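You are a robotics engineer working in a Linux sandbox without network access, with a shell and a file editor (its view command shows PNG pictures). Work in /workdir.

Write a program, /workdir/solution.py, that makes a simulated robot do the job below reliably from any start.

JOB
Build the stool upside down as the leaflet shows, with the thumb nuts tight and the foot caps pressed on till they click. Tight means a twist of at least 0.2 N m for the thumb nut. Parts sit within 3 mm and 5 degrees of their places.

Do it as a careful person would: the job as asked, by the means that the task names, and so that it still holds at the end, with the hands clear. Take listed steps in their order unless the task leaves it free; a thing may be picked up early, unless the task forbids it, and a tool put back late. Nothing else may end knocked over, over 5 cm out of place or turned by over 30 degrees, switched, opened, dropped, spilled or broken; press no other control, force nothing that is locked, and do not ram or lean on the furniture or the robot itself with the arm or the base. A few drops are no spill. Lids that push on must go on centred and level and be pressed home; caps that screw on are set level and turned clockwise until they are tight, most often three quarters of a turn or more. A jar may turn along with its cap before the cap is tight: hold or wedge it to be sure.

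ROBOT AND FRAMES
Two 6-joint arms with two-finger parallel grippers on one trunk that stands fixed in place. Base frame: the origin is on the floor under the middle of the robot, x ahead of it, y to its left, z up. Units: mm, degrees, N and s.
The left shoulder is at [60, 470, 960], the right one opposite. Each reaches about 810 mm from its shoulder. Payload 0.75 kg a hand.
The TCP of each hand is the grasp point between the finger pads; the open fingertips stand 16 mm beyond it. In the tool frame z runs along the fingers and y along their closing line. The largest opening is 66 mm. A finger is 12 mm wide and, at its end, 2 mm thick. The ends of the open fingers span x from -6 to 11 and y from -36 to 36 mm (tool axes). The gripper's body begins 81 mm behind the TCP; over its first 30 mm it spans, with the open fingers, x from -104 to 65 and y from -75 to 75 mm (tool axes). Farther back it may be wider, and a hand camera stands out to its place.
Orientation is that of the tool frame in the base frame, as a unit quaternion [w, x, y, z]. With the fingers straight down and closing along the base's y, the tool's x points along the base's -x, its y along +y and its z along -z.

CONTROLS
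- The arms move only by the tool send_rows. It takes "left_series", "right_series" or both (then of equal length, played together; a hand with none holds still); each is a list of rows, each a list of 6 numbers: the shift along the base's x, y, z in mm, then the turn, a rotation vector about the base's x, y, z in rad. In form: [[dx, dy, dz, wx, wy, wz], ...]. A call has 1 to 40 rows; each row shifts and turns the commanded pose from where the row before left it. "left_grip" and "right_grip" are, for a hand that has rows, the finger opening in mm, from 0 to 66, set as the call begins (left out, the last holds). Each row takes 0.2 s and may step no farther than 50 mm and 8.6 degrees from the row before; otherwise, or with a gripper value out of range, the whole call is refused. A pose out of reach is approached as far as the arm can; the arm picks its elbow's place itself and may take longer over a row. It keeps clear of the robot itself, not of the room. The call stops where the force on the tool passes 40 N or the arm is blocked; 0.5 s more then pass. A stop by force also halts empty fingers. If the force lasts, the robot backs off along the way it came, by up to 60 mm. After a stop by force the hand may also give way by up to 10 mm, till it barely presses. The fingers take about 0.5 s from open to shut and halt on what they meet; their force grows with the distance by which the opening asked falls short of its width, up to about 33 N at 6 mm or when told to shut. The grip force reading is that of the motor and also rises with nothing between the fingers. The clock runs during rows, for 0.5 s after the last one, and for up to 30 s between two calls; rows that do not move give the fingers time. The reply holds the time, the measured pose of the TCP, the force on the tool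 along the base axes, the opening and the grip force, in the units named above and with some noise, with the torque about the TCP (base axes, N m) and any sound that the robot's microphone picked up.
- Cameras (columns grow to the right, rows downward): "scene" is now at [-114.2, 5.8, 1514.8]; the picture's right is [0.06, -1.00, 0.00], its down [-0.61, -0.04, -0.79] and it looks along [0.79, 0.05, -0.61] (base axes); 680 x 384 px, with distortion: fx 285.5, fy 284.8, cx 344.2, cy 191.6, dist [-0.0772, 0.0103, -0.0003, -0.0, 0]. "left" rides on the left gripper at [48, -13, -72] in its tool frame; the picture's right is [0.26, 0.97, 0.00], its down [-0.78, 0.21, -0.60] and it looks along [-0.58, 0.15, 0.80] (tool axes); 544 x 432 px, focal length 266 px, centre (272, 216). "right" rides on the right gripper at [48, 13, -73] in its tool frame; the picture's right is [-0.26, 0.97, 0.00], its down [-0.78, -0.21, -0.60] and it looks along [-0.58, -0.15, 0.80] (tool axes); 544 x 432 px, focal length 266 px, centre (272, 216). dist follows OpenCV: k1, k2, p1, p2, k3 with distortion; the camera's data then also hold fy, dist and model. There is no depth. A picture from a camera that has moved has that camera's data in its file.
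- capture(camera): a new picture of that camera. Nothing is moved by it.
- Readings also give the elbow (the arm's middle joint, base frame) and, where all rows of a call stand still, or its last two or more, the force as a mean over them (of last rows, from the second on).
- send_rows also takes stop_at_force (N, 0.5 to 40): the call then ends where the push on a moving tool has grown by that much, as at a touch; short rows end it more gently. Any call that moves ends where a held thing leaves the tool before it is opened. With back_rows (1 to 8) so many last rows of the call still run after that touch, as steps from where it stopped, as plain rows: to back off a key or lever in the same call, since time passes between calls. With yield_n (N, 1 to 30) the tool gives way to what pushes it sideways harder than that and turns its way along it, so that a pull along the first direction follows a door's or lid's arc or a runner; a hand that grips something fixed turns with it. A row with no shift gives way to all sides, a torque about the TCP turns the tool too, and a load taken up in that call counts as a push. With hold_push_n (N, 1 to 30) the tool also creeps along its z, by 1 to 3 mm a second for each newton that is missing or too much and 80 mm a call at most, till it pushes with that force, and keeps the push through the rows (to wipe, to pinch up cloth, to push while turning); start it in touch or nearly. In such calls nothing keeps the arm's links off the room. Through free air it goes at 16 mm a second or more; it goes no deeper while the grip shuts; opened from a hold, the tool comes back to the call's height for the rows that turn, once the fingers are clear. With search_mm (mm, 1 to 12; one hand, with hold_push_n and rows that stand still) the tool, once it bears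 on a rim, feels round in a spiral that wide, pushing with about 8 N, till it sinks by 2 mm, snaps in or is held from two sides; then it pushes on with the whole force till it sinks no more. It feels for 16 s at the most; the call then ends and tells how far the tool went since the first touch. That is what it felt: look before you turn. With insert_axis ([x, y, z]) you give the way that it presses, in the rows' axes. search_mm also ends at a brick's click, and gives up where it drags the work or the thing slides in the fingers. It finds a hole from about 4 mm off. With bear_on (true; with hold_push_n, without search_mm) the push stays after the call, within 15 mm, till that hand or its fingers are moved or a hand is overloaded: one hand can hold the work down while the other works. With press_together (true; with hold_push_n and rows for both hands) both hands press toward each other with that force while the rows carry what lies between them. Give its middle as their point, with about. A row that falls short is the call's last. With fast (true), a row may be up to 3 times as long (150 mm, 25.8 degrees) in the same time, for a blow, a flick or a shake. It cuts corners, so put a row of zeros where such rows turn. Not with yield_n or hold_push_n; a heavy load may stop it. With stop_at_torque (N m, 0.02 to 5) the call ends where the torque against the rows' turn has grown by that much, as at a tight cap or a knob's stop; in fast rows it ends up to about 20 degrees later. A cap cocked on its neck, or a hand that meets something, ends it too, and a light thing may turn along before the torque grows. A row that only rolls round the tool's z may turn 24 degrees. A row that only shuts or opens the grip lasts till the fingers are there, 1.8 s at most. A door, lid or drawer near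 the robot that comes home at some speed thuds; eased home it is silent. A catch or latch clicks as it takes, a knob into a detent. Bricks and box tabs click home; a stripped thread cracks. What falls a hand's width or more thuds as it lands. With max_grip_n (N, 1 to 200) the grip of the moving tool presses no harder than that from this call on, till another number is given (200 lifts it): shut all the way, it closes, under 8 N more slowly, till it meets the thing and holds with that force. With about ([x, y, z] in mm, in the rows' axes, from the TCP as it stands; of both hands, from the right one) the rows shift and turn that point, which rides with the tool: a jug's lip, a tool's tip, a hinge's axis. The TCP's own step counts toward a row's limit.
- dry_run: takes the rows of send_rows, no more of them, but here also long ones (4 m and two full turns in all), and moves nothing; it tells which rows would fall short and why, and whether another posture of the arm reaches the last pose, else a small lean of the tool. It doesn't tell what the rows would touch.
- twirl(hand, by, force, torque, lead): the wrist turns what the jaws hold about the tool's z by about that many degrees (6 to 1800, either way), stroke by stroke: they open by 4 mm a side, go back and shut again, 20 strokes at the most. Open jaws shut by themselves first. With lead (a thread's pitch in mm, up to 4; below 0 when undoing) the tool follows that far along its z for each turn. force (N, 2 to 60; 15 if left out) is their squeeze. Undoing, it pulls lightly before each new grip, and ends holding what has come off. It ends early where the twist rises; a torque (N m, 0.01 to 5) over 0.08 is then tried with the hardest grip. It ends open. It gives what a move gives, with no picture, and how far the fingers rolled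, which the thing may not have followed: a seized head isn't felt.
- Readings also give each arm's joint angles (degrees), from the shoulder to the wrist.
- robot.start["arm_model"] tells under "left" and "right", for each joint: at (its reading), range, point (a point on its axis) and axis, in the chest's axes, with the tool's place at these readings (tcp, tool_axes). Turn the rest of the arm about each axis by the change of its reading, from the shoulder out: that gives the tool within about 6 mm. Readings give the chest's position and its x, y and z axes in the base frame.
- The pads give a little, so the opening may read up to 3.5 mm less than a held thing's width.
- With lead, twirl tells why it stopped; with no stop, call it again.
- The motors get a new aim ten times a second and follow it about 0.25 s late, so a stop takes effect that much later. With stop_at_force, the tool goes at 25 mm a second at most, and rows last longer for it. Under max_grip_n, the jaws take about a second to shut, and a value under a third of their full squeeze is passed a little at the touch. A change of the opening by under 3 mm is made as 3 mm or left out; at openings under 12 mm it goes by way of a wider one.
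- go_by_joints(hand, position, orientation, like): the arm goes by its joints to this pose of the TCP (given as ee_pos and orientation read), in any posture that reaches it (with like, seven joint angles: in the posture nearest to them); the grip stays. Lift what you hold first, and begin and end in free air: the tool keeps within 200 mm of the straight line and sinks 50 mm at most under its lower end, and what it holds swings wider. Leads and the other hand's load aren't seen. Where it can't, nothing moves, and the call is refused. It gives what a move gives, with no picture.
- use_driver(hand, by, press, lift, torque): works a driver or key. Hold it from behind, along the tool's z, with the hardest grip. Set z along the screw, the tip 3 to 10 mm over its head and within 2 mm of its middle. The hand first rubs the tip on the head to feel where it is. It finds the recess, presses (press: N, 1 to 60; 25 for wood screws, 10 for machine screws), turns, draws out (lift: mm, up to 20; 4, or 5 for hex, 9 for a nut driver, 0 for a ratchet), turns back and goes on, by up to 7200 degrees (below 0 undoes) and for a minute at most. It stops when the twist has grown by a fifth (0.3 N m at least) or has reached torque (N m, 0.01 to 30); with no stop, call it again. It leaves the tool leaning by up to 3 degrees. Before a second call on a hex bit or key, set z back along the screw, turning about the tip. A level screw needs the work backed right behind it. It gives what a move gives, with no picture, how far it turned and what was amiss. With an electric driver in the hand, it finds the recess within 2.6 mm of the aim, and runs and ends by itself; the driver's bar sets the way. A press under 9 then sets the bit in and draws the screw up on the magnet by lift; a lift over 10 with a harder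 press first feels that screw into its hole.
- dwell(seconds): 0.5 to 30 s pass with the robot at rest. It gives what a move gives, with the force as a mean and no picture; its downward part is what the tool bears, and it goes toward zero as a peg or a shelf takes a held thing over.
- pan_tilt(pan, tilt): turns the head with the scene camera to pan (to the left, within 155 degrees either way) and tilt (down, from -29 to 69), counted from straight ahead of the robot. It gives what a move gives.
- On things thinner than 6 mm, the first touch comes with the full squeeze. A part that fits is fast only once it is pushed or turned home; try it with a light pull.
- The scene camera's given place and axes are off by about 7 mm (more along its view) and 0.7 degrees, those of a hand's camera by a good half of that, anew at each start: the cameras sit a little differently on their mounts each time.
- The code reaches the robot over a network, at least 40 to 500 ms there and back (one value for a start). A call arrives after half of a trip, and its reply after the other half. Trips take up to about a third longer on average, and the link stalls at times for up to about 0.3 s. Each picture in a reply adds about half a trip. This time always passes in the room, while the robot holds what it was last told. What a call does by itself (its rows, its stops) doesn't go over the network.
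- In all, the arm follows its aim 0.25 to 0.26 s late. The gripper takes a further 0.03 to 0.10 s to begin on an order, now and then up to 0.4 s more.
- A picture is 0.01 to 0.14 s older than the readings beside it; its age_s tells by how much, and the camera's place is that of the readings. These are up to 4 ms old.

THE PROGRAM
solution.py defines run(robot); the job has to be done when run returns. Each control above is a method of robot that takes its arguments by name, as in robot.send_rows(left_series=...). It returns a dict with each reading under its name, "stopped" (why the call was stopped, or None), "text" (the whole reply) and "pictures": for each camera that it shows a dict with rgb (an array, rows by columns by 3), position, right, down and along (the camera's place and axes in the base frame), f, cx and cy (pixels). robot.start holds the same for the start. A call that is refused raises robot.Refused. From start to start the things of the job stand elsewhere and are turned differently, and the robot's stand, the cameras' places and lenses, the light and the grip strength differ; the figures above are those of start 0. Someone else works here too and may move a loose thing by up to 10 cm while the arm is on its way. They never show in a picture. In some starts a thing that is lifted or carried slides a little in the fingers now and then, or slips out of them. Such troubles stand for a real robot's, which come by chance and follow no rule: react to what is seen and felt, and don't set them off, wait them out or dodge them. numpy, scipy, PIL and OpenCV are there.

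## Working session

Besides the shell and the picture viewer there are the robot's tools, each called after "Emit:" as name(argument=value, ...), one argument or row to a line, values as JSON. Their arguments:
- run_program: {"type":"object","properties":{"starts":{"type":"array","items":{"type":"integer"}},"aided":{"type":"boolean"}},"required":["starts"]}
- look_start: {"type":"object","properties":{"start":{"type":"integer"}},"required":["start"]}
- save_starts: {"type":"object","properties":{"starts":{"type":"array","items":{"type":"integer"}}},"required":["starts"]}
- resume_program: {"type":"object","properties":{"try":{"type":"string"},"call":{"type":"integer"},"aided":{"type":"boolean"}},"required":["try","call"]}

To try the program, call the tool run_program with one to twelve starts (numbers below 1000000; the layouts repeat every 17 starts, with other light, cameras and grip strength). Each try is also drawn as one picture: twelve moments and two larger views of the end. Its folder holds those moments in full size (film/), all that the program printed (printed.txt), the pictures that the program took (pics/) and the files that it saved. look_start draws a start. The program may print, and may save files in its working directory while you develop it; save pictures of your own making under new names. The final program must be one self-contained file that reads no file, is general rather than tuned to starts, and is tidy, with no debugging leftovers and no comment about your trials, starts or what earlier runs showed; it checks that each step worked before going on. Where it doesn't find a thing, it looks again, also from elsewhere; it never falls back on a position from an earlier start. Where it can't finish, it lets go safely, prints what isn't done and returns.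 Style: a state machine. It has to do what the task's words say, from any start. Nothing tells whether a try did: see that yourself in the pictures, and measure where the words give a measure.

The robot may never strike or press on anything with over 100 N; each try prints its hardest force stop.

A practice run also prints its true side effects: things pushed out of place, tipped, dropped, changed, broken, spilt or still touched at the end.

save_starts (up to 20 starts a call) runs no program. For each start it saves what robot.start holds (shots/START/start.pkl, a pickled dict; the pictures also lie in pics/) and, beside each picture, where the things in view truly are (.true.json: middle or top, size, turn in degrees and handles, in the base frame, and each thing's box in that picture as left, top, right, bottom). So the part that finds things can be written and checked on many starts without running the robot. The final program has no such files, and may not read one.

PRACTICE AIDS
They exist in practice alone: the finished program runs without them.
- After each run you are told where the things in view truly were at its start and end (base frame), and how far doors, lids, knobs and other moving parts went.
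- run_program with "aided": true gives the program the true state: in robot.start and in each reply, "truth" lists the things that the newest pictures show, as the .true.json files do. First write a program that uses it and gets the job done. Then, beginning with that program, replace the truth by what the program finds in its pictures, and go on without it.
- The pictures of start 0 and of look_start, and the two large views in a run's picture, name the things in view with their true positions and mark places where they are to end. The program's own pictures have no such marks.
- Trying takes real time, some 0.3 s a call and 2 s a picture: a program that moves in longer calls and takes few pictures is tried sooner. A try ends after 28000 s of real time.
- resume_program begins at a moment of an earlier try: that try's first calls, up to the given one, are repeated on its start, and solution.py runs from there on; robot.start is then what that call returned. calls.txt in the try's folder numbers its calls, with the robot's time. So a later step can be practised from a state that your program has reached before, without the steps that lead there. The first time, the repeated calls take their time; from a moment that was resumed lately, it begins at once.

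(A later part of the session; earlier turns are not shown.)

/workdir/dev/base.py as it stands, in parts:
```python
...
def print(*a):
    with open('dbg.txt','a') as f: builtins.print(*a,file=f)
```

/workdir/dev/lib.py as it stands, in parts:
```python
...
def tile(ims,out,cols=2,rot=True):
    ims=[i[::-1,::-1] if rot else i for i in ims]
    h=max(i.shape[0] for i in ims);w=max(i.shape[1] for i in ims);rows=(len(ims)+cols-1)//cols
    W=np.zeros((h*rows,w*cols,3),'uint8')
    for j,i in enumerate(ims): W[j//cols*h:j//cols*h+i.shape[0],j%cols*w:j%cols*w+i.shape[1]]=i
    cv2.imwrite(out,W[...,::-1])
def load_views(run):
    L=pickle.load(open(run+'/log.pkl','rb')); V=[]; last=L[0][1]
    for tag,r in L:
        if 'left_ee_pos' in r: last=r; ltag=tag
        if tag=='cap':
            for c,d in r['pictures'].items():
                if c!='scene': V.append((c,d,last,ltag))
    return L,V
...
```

```bash
cd /workdir && cat src/a_geom.py src/b_pic.py src/c_fit.py
```

```text
import enum
import itertools

import cv2
import numpy as np
from scipy import ndimage, optimize
from scipy.spatial.transform import Rotation

X, Y, Z = np.eye(3)
TABLE_Z = 740.0


# ---------------------------------------------------------------- geometry

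def unit(v):
    return v / np.maximum(np.linalg.norm(v, axis=-1, keepdims=True), 1e-12)


def turn(vector):
    return Rotation.from_rotvec(vector).as_matrix()


def turn_of(matrix):
    return Rotation.from_matrix(matrix).as_rotvec()


def spin(axis, degrees):
    return turn(unit(np.asarray(axis, float)) * np.radians(degrees))


def wrap(degrees, period=360.0):
    return (degrees + period / 2) % period - period / 2


def heading(v):
    return np.degrees(np.arctan2(v[1], v[0]))


def sigmoid(x):
    return 0.5 + 0.5 * np.tanh(x / 2)


class Pose:
    """A rigid placement: axes as the columns of r, origin at t."""

    def __init__(self, r=None, t=(0, 0, 0)):
        self.r = np.eye(3) if r is None else np.array(r, float)
        self.t = np.array(t, float)

    @staticmethod
    def flat(x, y, z, yaw=0.0):
        return Pose(spin(Z, yaw), (x, y, z))

    def __mul__(self, other):
        return Pose(self.r @ other.r, self.r @ other.t + self.t)

    def __call__(self, points):
        return np.asarray(points, float) @ self.r.T + self.t

    @property
    def inv(self):
        return Pose(self.r.T, -self.r.T @ self.t)

    @property
    def yaw(self):
        return heading(self.r[:, 0])

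    @property
    def lean(self):
        return np.degrees(np.arccos(np.clip(self.r[2, 2], -1, 1)))

    def shifted(self, shift):
        return Pose(self.r, self.t + shift)

    def nudged(self, twist):
        """Shifted and turned about its own origin, along the parent's axes."""
        return Pose(turn(twist[3:]) @ self.r, self.t + twist[:3])

    def minus(self, other):
        return np.r_[self.t - other.t, turn_of(self.r @ other.r.T)]


# ---------------------------------------------------------------- shapes

def circle(radius, centre=(0, 0), sides=32):
    a = np.arange(sides) * 2 * np.pi / sides
    return np.c_[np.cos(a), np.sin(a)] * radius * (1 + 3.3 / sides ** 2) + centre


def oblong(x0, x1, y0, y1):
    return np.array([[x0, y0], [x1, y0], [x1, y1], [x0, y1]], float)


def rounded_square(half, radius, steps=5):
    corners = []
    for k in range(4):
        a = np.radians(90 * k + np.linspace(0, 90, steps))
        centre = (half - radius) * np.sign([np.cos(a[1]), np.sin(a[1])])
        corners.append(centre + radius * np.c_[np.cos(a), np.sin(a)])
    return np.vstack(corners)


class Solid:
    """A convex solid made of like outlines stacked along z."""

    def __init__(self, levels, paint, creases=False):
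        self.paint = paint
        v = np.array([np.c_[ring, np.full(len(ring), z)] for ring, z in levels])
        m, n, _ = v.shape
        ahead = np.roll(v, -1, axis=1)
        sides = unit(np.cross(ahead[:-1] - v[:-1], v[1:] - v[:-1])).reshape(-1, 3)
        self.normals = np.vstack([sides, -Z, Z])
        self.offsets = np.r_[np.sum(sides * v[:-1].reshape(-1, 3), 1), -v[0, 0, 2], v[-1, 0, 2]]
        face = np.arange((m - 1) * n).reshape(m - 1, n)
        below = np.vstack([np.full(n, face.size), face])
        above = np.vstack([face, np.full(n, face.size + 1)])
        self.starts = np.vstack([v.reshape(-1, 3), v[:-1].reshape(-1, 3)])
        self.ends = np.vstack([ahead.reshape(-1, 3), v[1:].reshape(-1, 3)])
        self.left = np.r_[below.ravel(), np.roll(face, 1, axis=1).ravel()]
        self.right = np.r_[above.ravel(), face.ravel()]
        bend = np.sum(self.normals[self.left] * self.normals[self.right], 1)
        self.sharp = (bend < 0.5) & creases
        self.corners = v.reshape(-1, 3)
        self.centre = self.corners.mean(0)
        self.radius = np.linalg.norm(self.corners - self.centre, axis=1).max()

    def edges(self, eye):
        """Edges that face the eye: their numbers, and whether each is an outline."""
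        facing = self.normals @ eye > self.offsets
        outline = facing[self.left] != facing[self.right]
        index = np.flatnonzero(outline | (self.sharp & facing[self.left]))
        return index, outline[index]

    def hides(self, points, eye, grow=-0.15):
        """Which of the points it hides from the eye."""
        rays = eye - points
        along = np.clip(np.sum((self.centre - points) * rays, 1) / np.sum(rays ** 2, 1), 0, 1)
        gap = np.linalg.norm(points + along[:, None] * rays - self.centre, axis=1)
        near = np.flatnonzero(gap < self.radius + abs(grow))
        room = self.offsets + grow - points[near] @ self.normals.T
        rate = rays[near] @ self.normals.T
        cut = room / np.where(abs(rate) < 1e-9, 1e-9, rate)
        first = np.where(rate <= -1e-9, cut, 0).max(1, initial=0)
        last = np.where(rate > -1e-9, cut, 1).min(1, initial=1)
        hidden = np.zeros(len(points), bool)
        hidden[near] = first < last
        return hidden


class Hole:
    """The upper rim of a hole."""

    def __init__(self, centre, radius, paint):
        self.paint = paint
        self.centre = np.array(centre, float)
        self.starts = np.c_[circle(radius, centre[:2]), np.full(32, centre[2])]
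        self.ends = np.roll(self.starts, -1, axis=0)

    def edges(self, eye):
        count = len(self.starts) if eye[2] > self.centre[2] else 0
        return np.arange(count), np.zeros(count, bool)


def turned(profile, paint, centre=(0, 0), sides=32, creases=False):
    return Solid([(circle(r, centre, sides), z) for r, z in profile], paint, creases)


def prism(outline, z0, z1, paint, creases=True):
    return Solid([(outline, z0), (outline, z1)], paint, creases)


# ---------------------------------------------------------------- pictures

TABLE_CHROMA = np.array([-0.17, -0.10])


class Picture:
    """A pinhole picture, with the likelihood of each material at each pixel."""

    def __init__(self, data, cast=None):
        self.f = float(data["f"])
        self.centre = np.array([data["cx"], data["cy"]]) - 0.5
        axes = np.array([data["right"], data["down"], data["along"]], float).T
        self.given = Pose(Rotation.from_matrix(axes).as_matrix(), data["position"])
        self.pose = self.given
        rgb = np.asarray(data["rgb"])
        self.size = np.array(rgb.shape[1::-1])
        if data.get("dist") is not None:
            lens = np.array([[self.f, 0, self.centre[0]], [0, data.get("fy", self.f), self.centre[1]], [0, 0, 1]])
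            ideal = lens.copy()
            ideal[1, 1] = self.f
            rgb = cv2.undistort(rgb, lens, np.asarray(data["dist"], float), None, ideal)
        self.rgb = rgb.astype(np.float32)
        self.smooth = cv2.GaussianBlur(self.rgb, (0, 0), 0.6)
        self.blocked = np.zeros(rgb.shape[:2], np.uint8)
        self._sort_colours(cast)

    def _sort_colours(self, cast):
        soft = cv2.GaussianBlur(self.rgb, (0, 0), 0.9) + 4
        chroma = np.log(soft[..., [0, 2]] / soft[..., 1:2])
        self.grey = soft.mean(2)
        guess = TABLE_CHROMA + ((0.0, -0.09) if cast is None else cast)
        lit = (self.grey > 45) & (chroma[..., 0] < guess[0] + 0.09)
        greens = chroma[lit & (np.linalg.norm(chroma - guess, axis=2) < 0.17)]
        self.cast = guess - TABLE_CHROMA
        if len(greens) > 4000:
            guess = np.median(greens, 0)
            self.cast = np.median(greens[np.linalg.norm(greens - guess, axis=1) < 0.07], 0) - TABLE_CHROMA
        red, blue = np.moveaxis(chroma - self.cast.astype(np.float32), 2, 0)
        green = sigmoid((-red - 0.075) / 0.02)
        wood = sigmoid((red - 0.10) / 0.025) * sigmoid((red + 0.52 * blue) / 0.018)
        gold = sigmoid((-blue - 0.17) / 0.03) * sigmoid((red + 0.03) / 0.025) * (1 - wood)
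        neutral = np.clip(1 - green - wood - gold, 0, 1)
        self.level = float(np.percentile(self.grey[green > 0.5], 70)) if np.sum(green > 0.5) > 4000 else 110.0
        self.paint = {"green": green, "wood": wood, "gold": gold, "steel": neutral,
                      "black": (1 - green) * sigmoid((0.62 * self.level - self.grey) / 6) * (1 - wood * (self.grey > 30)),
                      "finger": sigmoid((0.55 * self.level - self.grey) / 6) * np.maximum(neutral, self.grey < 22)}

    def project(self, points, pose=None):
        seen = (pose or self.pose).inv(points)
        return seen[..., :2] / np.maximum(seen[..., 2:], 1e-3) * self.f + self.centre

    def rays(self, pixels):
        flat = (np.asarray(pixels, float) - self.centre) / self.f
        return np.concatenate([flat, np.ones_like(flat[..., :1])], -1) @ self.pose.r.T

    def on_level(self, pixels, z):
        rays = self.rays(pixels)
        return self.pose.t + rays * ((z - self.pose.t[2]) / np.minimum(rays[..., 2:], -1e-3))

    def shows(self, pixels, margin=3):
        inside = np.all((pixels > margin) & (pixels < self.size - 1 - margin), -1)
        return inside & (read_at(self.blocked, pixels) == 0)

    def seek(self, pixels, normals, outline, paint, reach):
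        """How far along each normal the edge lies, and how far that is to be trusted."""
        steps = np.arange(-reach - 4, reach + 4.01, 0.5)
        line = pixels[:, None] + steps[None, :, None] * normals[:, None]
        across = normals[:, None, ::-1] * (0.9, -0.9)
        colour = sum(read_at(self.smooth, line + k * across) for k in (-1, 0, 1)) / 3
        slope = np.linalg.norm(np.gradient(colour, 0.5, axis=1), axis=2)
        strength = slope / np.sqrt(colour.mean(2) + 20)
        inner = np.cumsum(read_at(self.paint[paint], line), 1)
        drop = np.zeros_like(inner)
        drop[:, 6:-6] = (2 * inner[:, 6:-6] - inner[:, :-12] - inner[:, 12:]) / 6
        peak = (slope >= np.roll(slope, 1, 1)) & (slope > np.roll(slope, -1, 1)) & (abs(steps) <= reach)
        clear = strength / (strength + 0.8)
        merit = np.where(outline[:, None], np.clip(drop - 0.12, 0, 0.6) / 0.6 * np.sqrt(clear), 0.7 * clear * (strength > 0.3))
        merit = merit * peak * (1 - 0.5 * (steps / reach) ** 2)
        best = np.clip(merit.argmax(1), 2, len(steps) - 3)
        rows = np.arange(len(pixels))
        before, top, after = (slope[rows, best + k] for k in (-2, 0, 2))
        shift = steps[best] + np.clip(0.5 * (after - before) / np.maximum(2 * top - before - after, 1e-6), -0.5, 0.5)
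        usable = self.shows(pixels + normals * shift[:, None])
        return shift, merit[rows, best] * usable


def read_at(image, pixels):
    flat = np.asarray(pixels, np.float32).reshape(-1, 2)
    count = len(flat)
    padded = np.zeros((count // 1024 + 1, 1024, 2), np.float32)
    padded.reshape(-1, 2)[:count] = flat
    values = cv2.remap(image, padded, None, cv2.INTER_LINEAR, borderMode=cv2.BORDER_REPLICATE)
    return values.reshape((-1,) + image.shape[2:])[:count].reshape(np.shape(pixels)[:-1] + image.shape[2:])


# ---------------------------------------------------------------- fitting shapes to pictures

class Edges:
    """Points on a shape's edges, each with the line in a picture on which it was found."""

    def __init__(self, picture, shape, pose, reach, screens=(), step=3.0):
        eye = pose.inv(picture.pose.t)
        found = [self._sample(part, eye, picture.f / step) for part in shape]
        self.part = np.concatenate([np.full(len(f[0]), k) for k, f in enumerate(found)])
        self.edge, self.along, self.points, tangents, self.outline = (np.concatenate(c) for c in zip(*found))
        world = pose(self.points)
        self.pixels = picture.project(world)
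        keep = picture.shows(self.pixels) & (picture.pose.inv(world)[:, 2] > 15)
        for other, place in [(shape, pose), *screens]:
            index = np.flatnonzero(keep)
            local, other_eye = place.inv(world[index]), place.inv(picture.pose.t)
            for part in other:
                if isinstance(part, Solid):
                    keep[index[part.hides(local, other_eye)]] = False
        ahead = picture.project(pose(self.points + 0.05 * tangents))
        normals = unit((ahead - self.pixels)[:, ::-1] * (1, -1))
        inward = np.array([part.centre for part in shape])[self.part] - self.points
        inward = picture.project(pose(self.points + 0.05 * unit(inward))) - self.pixels
        self.normals = normals * -np.sign(np.sum(normals * inward, 1))[:, None]
        self.shift, self.weight = np.zeros((2, len(world)))
        self._keep(keep)
        paints = np.array([part.paint for part in shape])[self.part]
        for paint in np.unique(paints):
            k = paints == paint
            self.shift[k], self.weight[k] = picture.seek(self.pixels[k], self.normals[k], self.outline[k], paint, reach)
        self.expected = len(self.points)
        self._keep(self.weight > 0.05)
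        self.pixels = self.pixels + self.normals * self.shift[:, None]

    @staticmethod
    def _sample(part, eye, density):
        index, outline = part.edges(eye)
        a, b = part.starts[index], part.ends[index]
        length = np.minimum(np.linalg.norm(unit(a - eye) - unit(b - eye), axis=1) * density, 60)
        ends = np.cumsum(length)
        total = length.sum()
        count = max(int(total), min(int(2.5 * total), 20))
        marks = (np.arange(count) + 0.5) * total / max(count, 1)
        k = np.searchsorted(ends, marks)
        along = 1 - (ends[k] - marks) / length[k]
        return index[k], along, a[k] + along[:, None] * (b - a)[k], unit(b - a)[k], outline[k]

    def _keep(self, keep):
        for name in ("part", "edge", "along", "points", "outline", "pixels", "normals", "shift", "weight"):
            setattr(self, name, getattr(self, name)[keep])

    def misfit(self, picture, pose, camera=None):
        return np.sum((picture.project(pose(self.points), camera) - self.pixels) * self.normals, 1)
```

```bash
cd /workdir && cat dev/base.py dev/kin.py dev/models.py dev/lib.py dev/e3.py
```

```text
import numpy as np, pickle, time, os, sys
from scipy.spatial.transform import Rotation as Rot
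def q2R(q): return Rot.from_quat([q[1],q[2],q[3],q[0]]).as_matrix()
def R2q(R):
    q=Rot.from_matrix(R).as_quat(); return [float(q[3]),float(q[0]),float(q[1]),float(q[2])]
def rv(v): return Rot.from_rotvec(v).as_matrix()
def Rz(d): return rv([0,0,np.radians(d)])
def Ry(d): return rv([0,np.radians(d),0])
def Rx(d): return rv([np.radians(d),0,0])
DOWN=np.diag([-1.,1,-1])
class Rig:
    def __init__(s,robot):
        s.r=robot; s.last=robot.start; s.log=[]
        s.cmd={h:(np.array(s.last[h+'_ee_pos'],float),q2R(s.last[h+'_orientation'])) for h in('left','right')}
    def pose(s,h): return np.array(s.last[h+'_ee_pos'],float),q2R(s.last[h+'_orientation'])
    def rec(s,tag,r):
        s.last=r; s.log.append((tag,r)); return r
    def move(s,h,p,R,grip=None,step=40,still=0,tag='move',**kw):
        p0,R0=s.cmd[h]; p=np.array(p,float)
        d=p-p0; w=Rot.from_matrix(R@R0.T).as_rotvec()
        n=int(max(1,np.ceil(np.linalg.norm(d)/step),np.ceil(np.degrees(np.linalg.norm(w))/8)))
        rows=[list(map(float,np.r_[d/n,w/n]))]*n+[[0.]*6]*still
        a={h+'_series':rows}
        if grip is not None: a[h+'_grip']=grip
        t=time.time()
        r=s.rec(tag,s.r.send_rows(**a,**kw)); s.cmd[h]=(p,R)
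        pp,RR=s.pose(h)
        print(tag,h,'t',r['time'],'err',np.round(pp-p,1),np.round(np.degrees(Rot.from_matrix(RR@R.T).as_rotvec()),2),'F',r[h+'_wrist_force'],r['stopped'],list(r.get('pictures',{})),'q',r[h+'_joint angles'],round(time.time()-t,2))
        return r
    def cap(s,c,tag='cap'):
        t=time.time(); r=s.r.capture(camera=c); s.log.append((tag,r)); print('cap',c,round(time.time()-t,2)); return r
    def save(s): pickle.dump(s.log,open('log.pkl','wb'))
import builtins
def print(*a):
    with open('dbg.txt','a') as f: builtins.print(*a,file=f)
import numpy as np
from scipy.spatial.transform import Rotation as Rot
def q2R(q): return Rot.from_quat([q[1],q[2],q[3],q[0]]).as_matrix()
def rv(v): return Rot.from_rotvec(v).as_matrix()
def lg(R): return Rot.from_matrix(R).as_rotvec()
J=[0,1,3,4,5,6]
class Kin:
    def __init__(s,m):
        s.at=np.array(m['at'])[J]; s.pt=np.array(m['point'])[J]+[0,0,960]; s.ax=np.array(m['axis'])[J]; s.ax/=np.linalg.norm(s.ax,axis=1)[:,None]
        s.tcp=np.array(m['tcp'])+[0,0,960]; s.R=np.array(m['tool_axes']).T
        u,_,v=np.linalg.svd(s.R); s.R=u@v
    def fk(s,q,jac=False):
        R=np.eye(3);t=np.zeros(3);A=[];P=[]
        for i in range(6):
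            A.append(R@s.ax[i]);P.append(R@s.pt[i]+t)
            Ri=rv(s.ax[i]*np.radians(q[i]-s.at[i])); t=t+R@(s.pt[i]-Ri@s.pt[i]); R=R@Ri
        p=R@s.tcp+t
        if jac: return p,R@s.R,np.array([np.r_[np.cross(a,p-b),a] for a,b in zip(A,P)]).T,np.array(A),np.array(P)
        return p,R@s.R
    def ik(s,p,R,q):
        q=np.array(q,float)
        for _ in range(30):
            p0,R0,Jm,_,_=s.fk(q,True); e=np.r_[p-p0,lg(R@R0.T)]
            dq=np.degrees(np.linalg.solve(Jm,e)); q+=np.clip(dq,-10,10)
            if abs(dq).max()<1e-4: break
        return q
D0=dict(seat_half=150,seat_h=22,seat_r=12,seat_bev=1.5,stud_x=71,stud_y=71,stud_r=3,stud_top=42,stud_ch=0.7,pin_a=126,pin_b=50,pin_r=2,pin_top=32,pin_cone=3,pin_tip=0.8,
        tube=16,rail=88,rail_h=16,post=178,plate=82,plate_t=3,plate_cut=14,hole=55,hole_r=3.5,pinh=76,pinh_r=2.5,
        st_l=85,st_w=12,st_t=5,st_hole=71,st_hr=4.5,cap_w=11,cap_h=24,cap_b=1.0,nut_r=13,nut_h=17,nut_boss=7,nut_bh=7,nut_b=1.,nut_hr=3.5,w_r=10,w_t=2,w_hr=3.5,f=266.1)
def seat_model(d):
    h,r,b,H=d['seat_half'],d['seat_r'],d['seat_bev'],d['seat_h']
    m=[Solid([(rounded_square(h-b,r-b),0),(rounded_square(h,r),b),(rounded_square(h,r),H-b),(rounded_square(h-b,r-b),H)],'wood')]
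    for sx,sy in itertools.product((1,-1),(1,-1)):
        m.append(turned([(d['stud_r'],H),(d['stud_r'],d['stud_top']-d['stud_ch']),(d['stud_r']-d['stud_ch'],d['stud_top'])],'steel',(sx*d['stud_x'],sy*d['stud_y']),16))
        for a,bb in((d['pin_a'],d['pin_b']),(d['pin_b'],d['pin_a'])):
            m.append(turned([(d['pin_r'],H),(d['pin_r'],d['pin_top']-d['pin_cone']),(d['pin_tip'],d['pin_top'])],'steel',(sx*a,sy*bb),12))
    return m
def leg_model(d):
    t=d['tube']/2;L=d['rail'];P=d['plate'];c=d['plate_cut']
    return [prism(oblong(-t,t,-t,t),0,d['post'],'gold'),prism(oblong(t,L,-t,t),0,d['rail_h'],'gold'),prism(oblong(-t,t,t,L),0,d['rail_h'],'gold'),
        prism(np.array([[t,t],[P,t],[P,P-c],[P-c,P],[t,P]]),0,d['plate_t'],'gold',False),
        Hole((d['hole'],d['hole'],d['plate_t']),d['hole_r'],'gold'),Hole((d['pinh'],0,d['rail_h']),d['pinh_r'],'gold'),Hole((0,d['pinh'],d['rail_h']),d['pinh_r'],'gold')]
def strap_model(d): return [prism(oblong(-d['st_l'],d['st_l'],-d['st_w'],d['st_w']),0,d['st_t'],'black',False)]+[Hole((s*d['st_hole'],0,d['st_t']),d['st_hr'],'black') for s in(1,-1)]
def cap_model(d):
    w,b=d['cap_w'],d['cap_b']; return [Solid([(oblong(-w,w,-w,w),0),(oblong(-w,w,-w,w),d['cap_h']-b),(oblong(b-w,w-b,b-w,w-b),d['cap_h'])],'black')]
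def nut_model(d): return [turned([(d['nut_r'],d['nut_bh']),(d['nut_r'],d['nut_h']-d['nut_b']),(d['nut_r']-d['nut_b'],d['nut_h'])],'black'),turned([(d['nut_boss'],0),(d['nut_boss'],d['nut_bh'])],'black'),Hole((0,0,d['nut_h']),d['nut_hr'],'black')]
def washer_model(d): return [turned([(d['w_r'],0),(d['w_r'],d['w_t'])],'steel'),Hole((0,0,d['w_t']),d['w_hr'],'steel')]
MK=dict(seat=seat_model,leg=leg_model,strap=strap_model,cap=cap_model,nut=nut_model,washer=washer_model)
def truth_bodies(L):
    th={}
    for _,r in L:
        for t in r.get('truth',[]) or []: th[(t['name'],tuple(t['centre']))]=t
    B=[]
    for t in th.values():
        k={'stool seat':'seat','gold stool leg':'leg','tie strap':'strap','foot cap':'cap','thumb nut':'nut','washer':'washer'}.get(t['name'])
        if k:
            P=Pose.flat(t['centre'][0],t['centre'][1],t['foot_top_z'][0],t['yaw'])
            if k=='leg': P=P*Pose(None,(-40,-40,0))
            B.append([k,P])
    return B
import glob,pickle,json,os,sys
for _f in sorted(glob.glob('/workdir/src/[a-c]_*.py')): exec(compile(open(_f).read(),_f,'exec'))
exec(open('/workdir/dev/models.py').read())
np.set_printoptions(precision=2,suppress=True,linewidth=200)
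def q2R(q): return Rotation.from_quat([q[1],q[2],q[3],q[0]]).as_matrix()
def crude_block(p):
    m=(p.paint['finger']>0.5).astype('uint8'); m=cv2.morphologyEx(m,cv2.MORPH_OPEN,np.ones((5,5)))
    n,l,st,_=cv2.connectedComponentsWithStats(m)
    p.blocked=cv2.dilate(np.isin(l,[i for i in range(1,n) if st[i,4]>9000]).astype('uint8'),np.ones((9,9)))
def draw(p,items,k=2,cam=None):
    im=cv2.resize(p.rgb.astype('uint8'),None,fx=k,fy=k,interpolation=cv2.INTER_CUBIC)
    for e,pose in items:
        uv=p.project(pose(e.points),cam); r=e.misfit(p,pose,cam)
        for u,rr in zip(uv,r):
            x,y=((u+.5)*k).astype(int)
            if 0<=x<im.shape[1] and 0<=y<im.shape[0]: im[y,x]=(0,255,255) if abs(rr)<.7 else (255,0,255)
    return im
def tile(ims,out,cols=2,rot=True):
    ims=[i[::-1,::-1] if rot else i for i in ims]
    h=max(i.shape[0] for i in ims);w=max(i.shape[1] for i in ims);rows=(len(ims)+cols-1)//cols
    W=np.zeros((h*rows,w*cols,3),'uint8')
    for j,i in enumerate(ims): W[j//cols*h:j//cols*h+i.shape[0],j%cols*w:j%cols*w+i.shape[1]]=i
    cv2.imwrite(out,W[...,::-1])
def load_views(run):
    L=pickle.load(open(run+'/log.pkl','rb')); V=[]; last=L[0][1]
    for tag,r in L:
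        if 'left_ee_pos' in r: last=r; ltag=tag
        if tag=='cap':
            for c,d in r['pictures'].items():
                if c!='scene': V.append((c,d,last,ltag))
    return L,V
def cam_fit(p,bodies,scheds=((30,12),(20,6),(10,3),(5,1.5),(3,.7),(3,.5)),sig=np.r_[15,15,15,.08,.08,.08]):
    P0=p.pose
    for reach,sc in scheds:
        E=[(Edges(p,[q for q in m if reach<12 or q.paint!='steel'],ps,reach,[b for b in bodies if b[0] is not m or b[1] is not ps]),ps) for m,ps in bodies]
        base=p.pose; w=np.concatenate([e.weight for e,_ in E])**.5
        def res(x):
            c=base.nudged(x); r=np.concatenate([e.misfit(p,ps,c) for e,ps in E])/sc
            return np.r_[w*np.sign(r)*np.sqrt(np.log1p(r*r)),c.minus(P0)/sig]
        p.pose=base.nudged(optimize.least_squares(res,np.zeros(6),x_scale=[1,1,1,.005,.005,.005],max_nfev=12).x)
    return E
def zoom(p,items,centre,half=(45,35),k=8,found=True):
    x0,y0=(np.array(centre)-half).astype(int); w,h=2*half[0],2*half[1]
    A=np.array([[1/k,0,x0+.5/k-.5],[0,1/k,y0+.5/k-.5]])
    im=cv2.warpAffine(p.rgb,A,(w*k,h*k),flags=cv2.INTER_CUBIC|cv2.WARP_INVERSE_MAP); im=np.clip(255*(np.clip(im,0,255)/255)**.8,0,255).astype('uint8')
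    T=lambda u:tuple(int(round(a)) for a in (u-(x0,y0)+.5)*k-.5)
    for e,pose in items:
        for u,m in zip(p.project(pose(e.points)),e.pixels):
            if abs(u-centre).max()<400:
                if found: cv2.circle(im,T(m),1,(255,0,255),-1)
                cv2.circle(im,T(u),1,(0,255,255),-1)
    return im
def run(robot):
    g=Rig(robot); g.log.append(('start',robot.start))
    g.move('right',[330,-300,1050],DOWN)
    g.move('left',[330,330,1050],DOWN)
    h='left'
    def rec(p,R,tag,pic=True,**k):
        g.move(h,p,R,tag=tag,**k); g.log[-1][1]['cmd']=(h,np.array(p,float),R)
        if pic: g.cap(h)
    P=np.array([340,150,860.])
    rec(P+[0,0,100],DOWN,'a'); rec(P,DOWN,'a')
    g.rec('dwell',robot.dwell(seconds=1)); g.rec('dwell',robot.dwell(seconds=3)); g.rec('dwell',robot.dwell(seconds=10)); g.cap(h)
    for ax in range(3):
        e=np.eye(3)[ax]
        for d in [2,4,6,8,10,14,18,16,14,12,10,8,6,4,2,0,-4,-8,-6,-4,-2,0]:
            rec(P+e*d,DOWN,'step%d'%ax,pic=d in(4,10,18,-8,0))
    for ax in range(3):
        e=np.eye(3)[ax]
        for d in [.5,1,2,3,2.5,2,1.5,1,0,-1,-2,-1.5,-1,0]:
            rec(P,rv(e*np.radians(d))@DOWN,'rot%d'%ax,pic=d in(3,1,-2))
    for w in [50,40,30,26,20,16,10,0,66]:
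        g.move(h,P,DOWN,grip=w,still=3,tag='grip'); g.cap(h)
    rng=np.random.default_rng(1)
    for i in range(26):
        yaw=rng.uniform(-130,40); tilt=rng.uniform(0,35); z=rng.uniform(850,960)
        c=np.array([430,100,0])+np.r_[rng.uniform(-60,60,2),0]
        R=Rz(yaw)@DOWN
        p=c-Rz(yaw)@np.array([(z-760)*.35+40,0,0]); p[2]=z
        a=np.arctan2(p[1]-470,p[0]-60)
        R=rv(np.radians(tilt)*np.array([np.sin(a),-np.cos(a),0]))@R
        rec(p,R,'rand')
    rec([330,330,1000],DOWN,'a')
    h='right'
    for i in range(16):
        yaw=rng.uniform(-10,120); tilt=rng.uniform(10,40); z=rng.uniform(850,960)
        c=np.array([410,50,0])+np.r_[rng.uniform(-40,40,2),0]
        R=Rz(yaw)@DOWN
        p=c-Rz(yaw)@np.array([(z-760)*.35+40,0,0]); p[2]=z
        a=np.arctan2(p[1]+470,p[0]-60)
        R=rv(np.radians(tilt)*np.array([np.sin(a),-np.cos(a),0]))@R
        rec(p,R,'rand')
    # look at the left gripper with the right camera
    rec([330,-60,1000],Rz(70)@Ry(-50)@DOWN,'look',pic=False)
    for yaw in (0,-45,-90,-135,-180):
        g.move('left',[380,190,960],Rz(yaw)@DOWN); g.cap('right'); g.cap('scene')
    g.save()
```

View /workdir/start0/pics/000_scene.png

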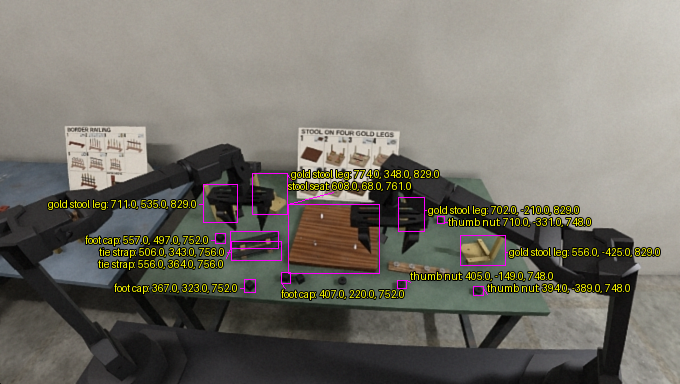

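```bash
cd /workdir && ls v runs/006_start1 runs/006_start1/pics | head -80; cat dev/ba3.py; cat start0/pics/000_scene.json; ls start0/pics shots/0 shots/0/pics
```

```text
runs/006_start1:
calls.txt
dbg.txt
film
film.png
log.pkl
pics
printed.txt
solution.py

runs/006_start1/pics:
000_left.json
000_left.png
000_right.json
000_right.png
000_scene.json
000_scene.png
005_left.json
005_left.png
007_left.json
007_left.png
013_left.json
013_left.png
016_left.json
016_left.png
020_left.json
020_left.png
024_left.json
024_left.png
029_left.json
029_left.png
034_left.json
034_left.png
037_left.json
037_left.png
040_left.json
040_left.png
046_left.json
046_left.png
049_left.json
049_left.png
053_left.json
053_left.png
057_left.json
057_left.png
062_left.json
062_left.png
067_left.json
067_left.png
070_left.json
070_left.png
073_left.json
073_left.png
079_left.json
079_left.png
082_left.json
082_left.png
087_left.json
087_left.png
090_left.json
090_left.png
095_left.json
095_left.png
100_left.json
100_left.png
103_left.json
103_left.png
106_left.json
106_left.png
112_left.json
112_left.png
115_left.json
115_left.png
119_left.json
119_left.png
124_left.json
124_left.png
129_left.json
129_left.png
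135_left.json
exec(open('/workdir/dev/lib.py').read())
import scipy.sparse as sp
L,V=load_views('runs/006_start1'); L2,V2=load_views('runs/003_start1')
V=[v for v in V if v[3] in('rand','dwell')]+V2[2:]
B=truth_bodies(L+L2); D=dict(D0)
P=[]
M={k:f(D) for k,f in MK.items()}
for h,d,r,tag in V:
    p=Picture(d); crude_block(p); p.h=h; p.r=r
    if P and any(q.h==h for q in P):
        q=[q for q in P if q.h==h]; dd=np.median([x.pose.minus(x.given) for x in q],0); p.pose=p.pose.nudged(dd)
    E=cam_fit(p,[(M[k],ps) for k,ps in B if k in('seat','leg','strap','nut','cap')])
    n=sum((abs(e.misfit(p,ps))<1).sum() for e,ps in E); ex=sum(e.expected for e,_ in E)
    if n/ex>.3: P.append(p)
    else: print('drop',h,tag,n,ex)
names=[k for k in D if k not in('seat_half','f')]
for it,(reach,sc) in enumerate([(4,1),(3,.6),(2.5,.4),(2,.3),(2,.3)]):
    M={k:f(D) for k,f in MK.items()}
    obs=[]
    for i,p in enumerate(P):
        for j,(k,ps) in enumerate(B):
            if not np.any(p.shows(p.project(ps(M[k][0].corners)),-200)): continue
            e=Edges(p,M[k],ps,reach,[(M[k2],p2) for k2,p2 in B if p2 is not ps and k2 in('seat','leg')])
            if len(e.points)>5 and (k in('seat','leg') or np.linalg.norm(ps.t-p.pose.t)<300): obs.append((i,j,e))
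    def pts(m,e):
        out=np.zeros_like(e.points)
        for a in np.unique(e.part):
            s=e.part==a; A=m[a].starts[e.edge[s]];Bb=m[a].ends[e.edge[s]]; out[s]=A+(Bb-A)*e.along[s,None]
        return out
    nP,nB=len(P),len(B); N=6*nP+3*nB+len(names)+1
    for gn in range(3):
        M={k:f(D) for k,f in MK.items()}
        Md={n:{k:f({**D,n:D[n]+.01}) for k,f in MK.items()} for n in names}
        H=np.zeros((N,N));g=np.zeros(N);allr=[]
        for i,j,e in obs:
            p=P[i];k,ps=B[j]; e.points=pts(M[k],e); base=e.points; r=e.misfit(p,ps); Jm=np.zeros((len(r),N))
            for a in range(6):
                x=np.zeros(6);x[a]=1e-2 if a<3 else 1e-4; Jm[:,6*i+a]=(e.misfit(p,ps,p.pose.nudged(x))-r)/x[a]
            if k!='seat':
              for c,a in enumerate((0,1,5)):
                x=np.zeros(6);x[a]=1e-2 if a<3 else 1e-4; Jm[:,6*nP+3*j+c]=(e.misfit(p,ps.nudged(x))-r)/x[a]
            for c,n in enumerate(names):
                e.points=pts(Md[n][k],e); Jm[:,6*nP+3*nB+c]=(e.misfit(p,ps)-r)/.01
            e.points=base; p.f+=.01; Jm[:,-1]=(e.misfit(p,ps)-r)/.01*FREEF if (FREEF:=int(sys.argv[1])) else 0; p.f-=.01
            w=e.weight/(1+(r/sc)**2)/sc**2; H+=Jm.T@(Jm*w[:,None]); g+=Jm.T@(w*r); allr.append(r)
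        H+=np.diag(np.r_[np.tile([.01,.01,.01,100,100,100],nP),np.tile([.1,.1,300],nB),np.ones(len(names))*2,1])
        x=-np.linalg.solve(H,g)
        for i,p in enumerate(P): p.pose=p.pose.nudged(x[6*i:6*i+6]); p.f+=x[-1]
        for j,b in enumerate(B): y=x[6*nP+3*j:][:3]; b[1]=b[1].nudged(np.array([y[0],y[1],0,0,0,y[2]]))
        for c,n in enumerate(names): D[n]+=x[6*nP+3*nB+c]
    allr=np.concatenate(allr); print(it,len(allr),np.median(abs(allr)),P[0].f)
sd=np.sqrt(np.diag(np.linalg.inv(H)))[6*nP+3*nB:]
print({n:(round(float(D[n]),2),round(float(s),2)) for n,s in zip(names,sd)})
pickle.dump([(p.h,p.r,p.given.r,p.given.t,p.pose.r,p.pose.t) for p in P],open('dev/ba3.pkl','wb'))
pickle.dump([(k,ps.r,ps.t) for k,ps in B],open('dev/ba3b.pkl','wb'))
tile([draw(P[i],[(e,B[j][1]) for a,j,e in obs if a==i],2)[150:750,200:900] for i in(-8,-6,-5,-4)],'v/a.png')
{"position": [-114.2, 5.8, 1514.8], "right": [0.0623, -0.9981, 0.0], "down": [-0.6097, -0.0381, -0.7917], "along": [0.7902, 0.0493, -0.6109], "f": 285.5, "cx": 344.2, "cy": 191.6, "fy": 284.8, "dist": [-0.0772, 0.0103, -0.0003, -0.0, 0], "model": "radial", "age_s": 0.051}shots/0:
pics
start.pkl

shots/0/pics:
000_left.json
000_left.png
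000_left.true.json
000_right.json
000_right.png
000_right.true.json
000_scene.json
000_scene.png
000_scene.true.json

start0/pics:
000_left.json
000_left.png
000_right.json
000_right.png
000_scene.json
000_scene.png
```

```bash
cd /workdir && ls -la v; ls runs/003_start1/pics | grep png; cat dev/mont.py; cat shots/0/pics/000_scene.true.json | head -c 3000
```

```text
total 14624
drwxr-xr-x 2 agent agent    4096 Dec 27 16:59 .
drwxr-xr-x 9 agent agent    4096 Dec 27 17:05 ..
-rw-r--r-- 1 agent agent  904332 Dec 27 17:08 a.png
-rw-r--r-- 1 agent agent 1998710 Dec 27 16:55 b.png
-rw-r--r-- 1 agent agent 1699341 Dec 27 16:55 c.png
-rw-r--r-- 1 agent agent  755819 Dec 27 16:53 leaf.png
-rw-r--r-- 1 agent agent 2171560 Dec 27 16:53 scenes0.png
-rw-r--r-- 1 agent agent 2109200 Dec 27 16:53 scenes1.png
-rw-r--r-- 1 agent agent 1678362 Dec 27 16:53 scenes2.png
-rw-r--r-- 1 agent agent 1967360 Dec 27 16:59 top0.png
-rw-r--r-- 1 agent agent 1668010 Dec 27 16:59 top1.png
000_left.png
000_right.png
000_scene.png
003_scene.png
005_left.png
007_left.png
010_left.png
012_left.png
014_left.png
018_left.png
020_left.png
023_left.png
025_left.png
027_right.png
030_right.png
032_right.png
034_right.png
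037_right.png
import sys
from PIL import Image, ImageDraw
def mont(files,out,cols=3,scale=1,rot=True,crop=None,labels=None):
    ims=[]
    for i,f in enumerate(files):
        im=Image.open(f).convert('RGB') if isinstance(f,str) else Image.fromarray(f)
        if crop: im=im.crop(crop)
        if rot and (not isinstance(f,str) or 'scene' not in f): im=im.rotate(180)
        if scale!=1: im=im.resize((int(im.width*scale),int(im.height*scale)),Image.LANCZOS)
        lab=labels[i] if labels else (f.split('/')[-1] if isinstance(f,str) else str(i))
        ImageDraw.Draw(im).text((3,3),lab,fill=(255,255,0))
        ims.append(im)
    w=max(i.width for i in ims);h=max(i.height for i in ims)
    rows=(len(ims)+cols-1)//cols
    W=Image.new('RGB',(w*cols,h*rows))
    for j,im in enumerate(ims): W.paste(im,((j%cols)*w,(j//cols)*h))
    W.save(out)
if __name__=='__main__':
    mont(sys.argv[4:],sys.argv[1],int(sys.argv[2]),float(sys.argv[3]))
{"time_s": 0.0, "things": [{"name": "stool seat", "centre": [608.0, 68.0, 761.0], "size": [300.0, 300.0, 42.0], "yaw": 87.0, "tilt": 0, "foot_top_z": [740.0, 782.0], "box": [288, 204, 379, 273]}, {"name": "tie strap", "centre": [506.0, 343.0, 756.0], "size": [170.0, 24.0, 5.0], "yaw": -67.0, "tilt": 0, "foot_top_z": [754.0, 759.0], "box": [231, 241, 281, 260]}, {"name": "tie strap", "centre": [556.0, 364.0, 756.0], "size": [170.0, 24.0, 5.0], "yaw": -67.0, "tilt": 0, "foot_top_z": [754.0, 759.0], "box": [230, 231, 278, 248]}, {"name": "gold stool leg", "centre": [711.0, 535.0, 829.0], "size": [96.0, 96.0, 178.0], "yaw": -58.0, "tilt": 0, "foot_top_z": [740.0, 918.0], "box": [203, 184, 237, 222]}, {"name": "washer", "centre": [478.0, -139.0, 759.0], "size": [20.0, 20.0, 2.0], "yaw": -97.0, "tilt": 0, "foot_top_z": [758.0, 760.0]}, {"name": "gold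 stool leg", "centre": [774.0, 348.0, 829.0], "size": [96.0, 96.0, 178.0], "yaw": -116.0, "tilt": 0, "foot_top_z": [740.0, 918.0], "box": [252, 173, 287, 214]}, {"name": "washer", "centre": [471.0, -189.0, 759.0], "size": [20.0, 20.0, 2.0], "yaw": -97.0, "tilt": 0, "foot_top_z": [758.0, 760.0]}, {"name": "gold stool leg", "centre": [702.0, -210.0, 829.0], "size": [96.0, 96.0, 178.0], "yaw": -89.0, "tilt": 0, "foot_top_z": [740.0, 918.0], "box": [398, 197, 424, 231]}, {"name": "washer", "centre": [465.0, -238.0, 759.0], "size": [20.0, 20.0, 2.0], "yaw": -97.0, "tilt": 0, "foot_top_z": [758.0, 760.0]}, {"name": "gold stool leg", "centre": [556.0, -425.0, 829.0], "size": [96.0, 96.0, 178.0], "yaw": 10.0, "tilt": 0, "foot_top_z": [740.0, 918.0], "box": [460, 235, 505, 265]}, {"name": "thumb nut", "centre": [405.0, -149.0, 748.0], "size": [26.0, 26.0, 17.0], "yaw": 111.0, "tilt": 0, "foot_top_z": [740.0, 757.0], "box": [397, 280, 406, 288]}, {"name": "foot cap", "centre": [557.0, 497.0, 752.0], "size": [22.0, 22.0, 24.0], "yaw": -13.0, "tilt": 0, "foot_top_z": [740.0, 764.0], "box": [215, 233, 225, 243]}, {"name": "thumb nut", "centre": [710.0, -331.0, 748.0], "size": [26.0, 26.0, 17.0], "yaw": -57.0, "tilt": 0, "foot_top_z": [740.0, 757.0], "box": [437, 216, 444, 223]}, {"name": "foot cap", "centre": [407.0, 220.0, 752.0], "size": [22.0, 22.0, 24.0], "yaw": 173.0, "tilt": 0, "foot_top_z": [740.0, 764.0], "box": [281, 272, 290, 283]}, {"name": "thumb nut", "centre": [394.0, -389.0, 748.0], "size": [26.0, 26.0, 17.0], "yaw": 20.0, "tilt": 0, "foot_top_z": [740.0, 757.0], "box": [473, 286, 483, 295]}, {"name": "foot cap", "centre": [367.0, 323.0, 752.0], "size": [22.0, 22.0, 24.0], "yaw": 59.0, "tilt": 0, "foot_top_z": [740.0, 764.0], "box": [244, 279, 255, 292]}]}
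```

```bash
cd /workdir && python3 dev/mont.py v/a.png 3 0.85 runs/003_start1/pics/{005_left,010_left,014_left,018_left,020_left,023_left,027_right,030_right,034_right}.png
```

```text
(no output)
```

View /workdir/v/a.png

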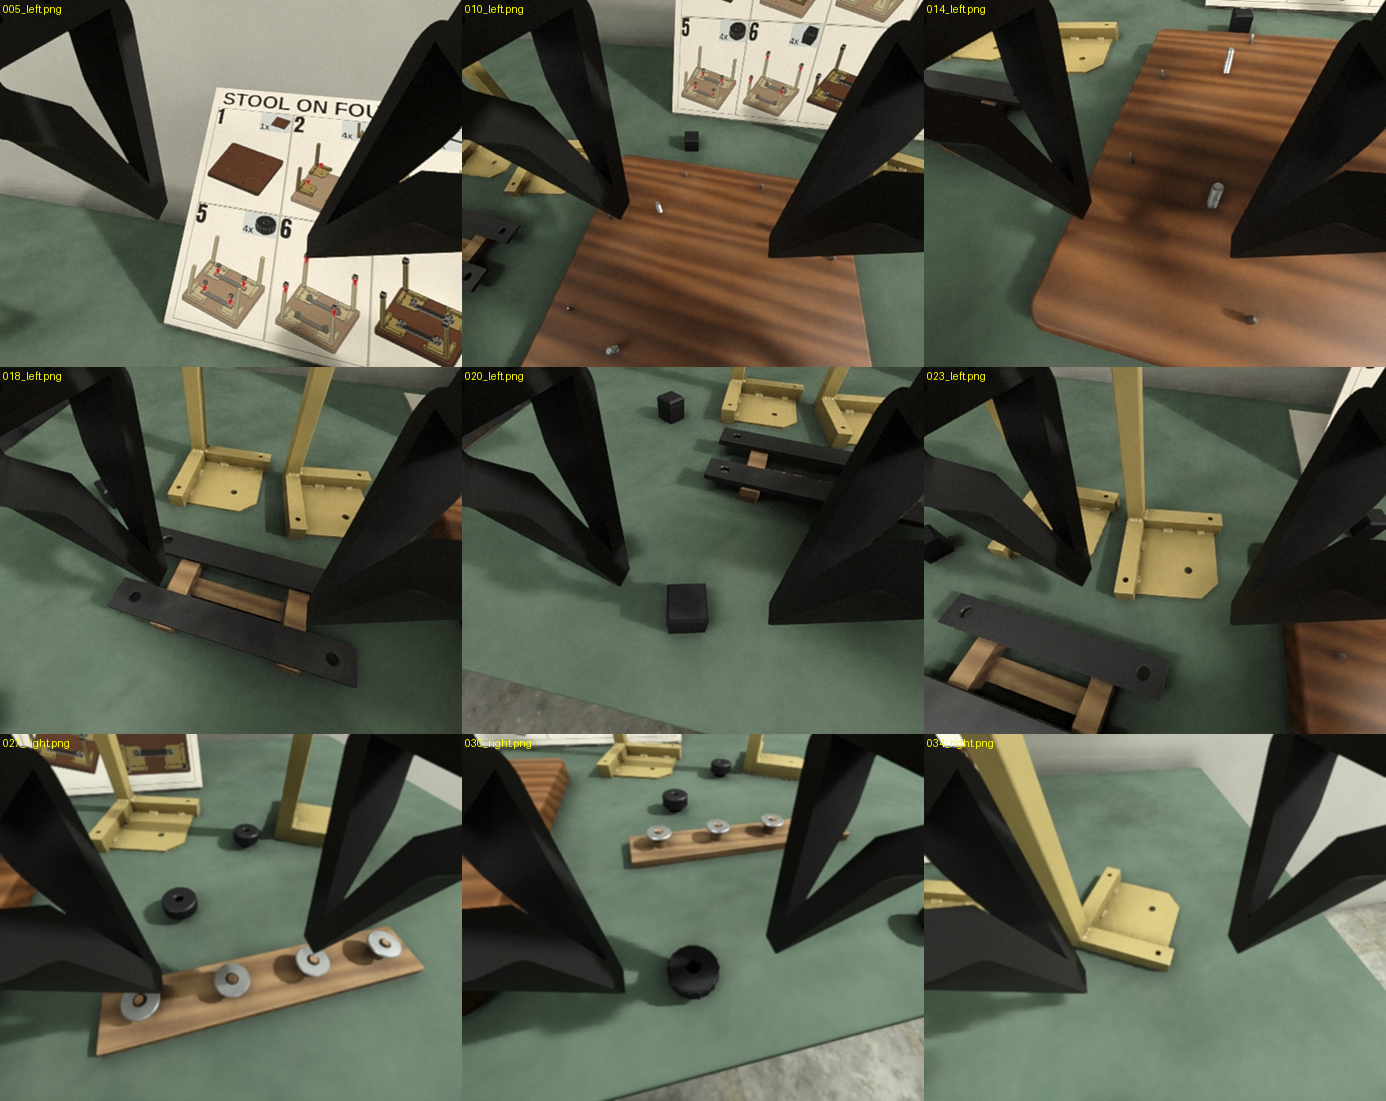

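View /workdir/v/top0.png

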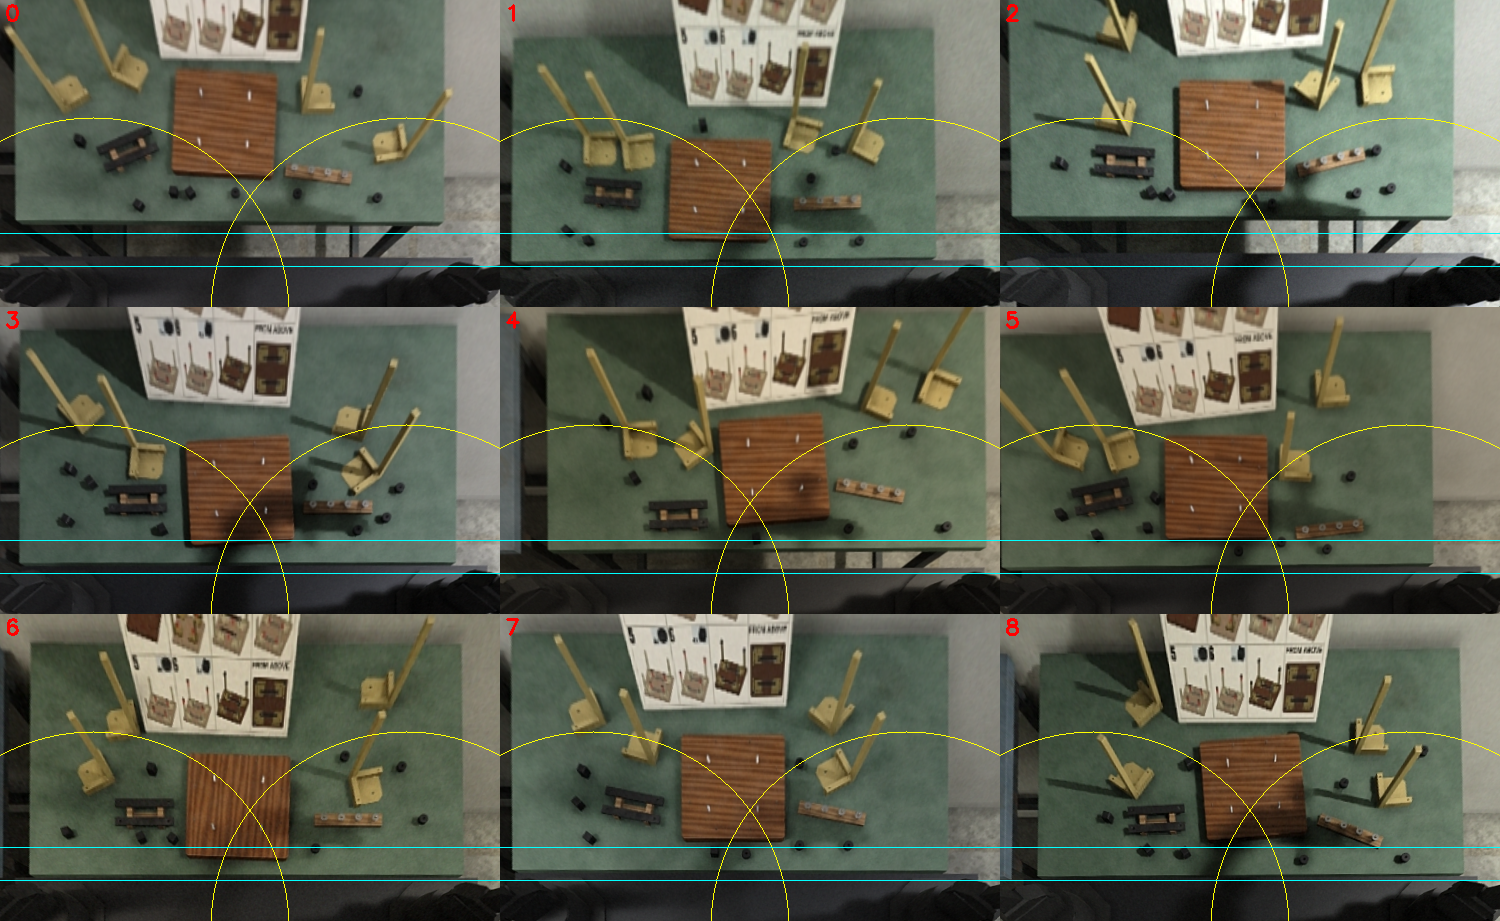

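```bash
cd /workdir && ls runs/006_start1/pics | grep png | tail -12; ls runs/006_start1/film; python3 dev/mont.py v/a.png 3 0.85 $(ls runs/006_start1/pics/*_right.png | tail -5)
```

```text
285_right.png
288_right.png
291_right.png
292_scene.png
294_right.png
295_scene.png
297_right.png
298_scene.png
300_right.png
301_scene.png
303_right.png
304_scene.png
00_0s.png
01_22s.png
02_45s.png
03_62s.png
04_78s.png
05_95s.png
06_119s.png
07_141s.png
08_169s.png
09_200s.png
10_219s.png
11_223s.png
```

View /workdir/v/a.png

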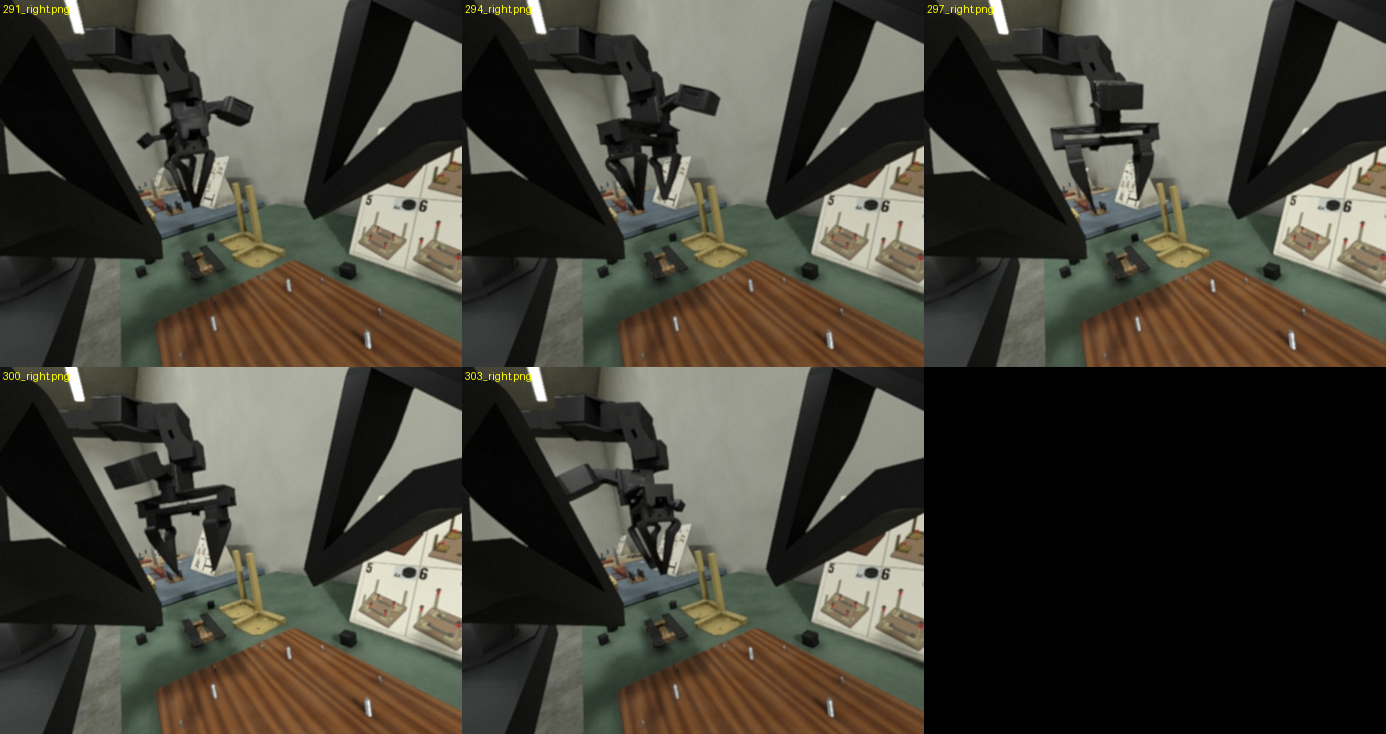

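```bash
cd /workdir && cat > dev/f1.py <<'EOF'
exec(open('/workdir/dev/lib.py').read())
L,V=load_views('runs/006_start1')
G=[v for v in V if v[3]=='grip']
ims=[]
for h,d,r,t in G:
    print(r['left_gripper_width'])
    ims.append((255*(np.asarray(d['rgb'])/255.)**.5).astype('uint8'))
tile([ims[8],ims[1],ims[4],ims[7]],'v/a.png',2,rot=False)
EOF
python3 dev/f1.py
```

```text
49.9
40.0
30.0
25.9
19.9
16.1
10.0
0.0
65.7
```

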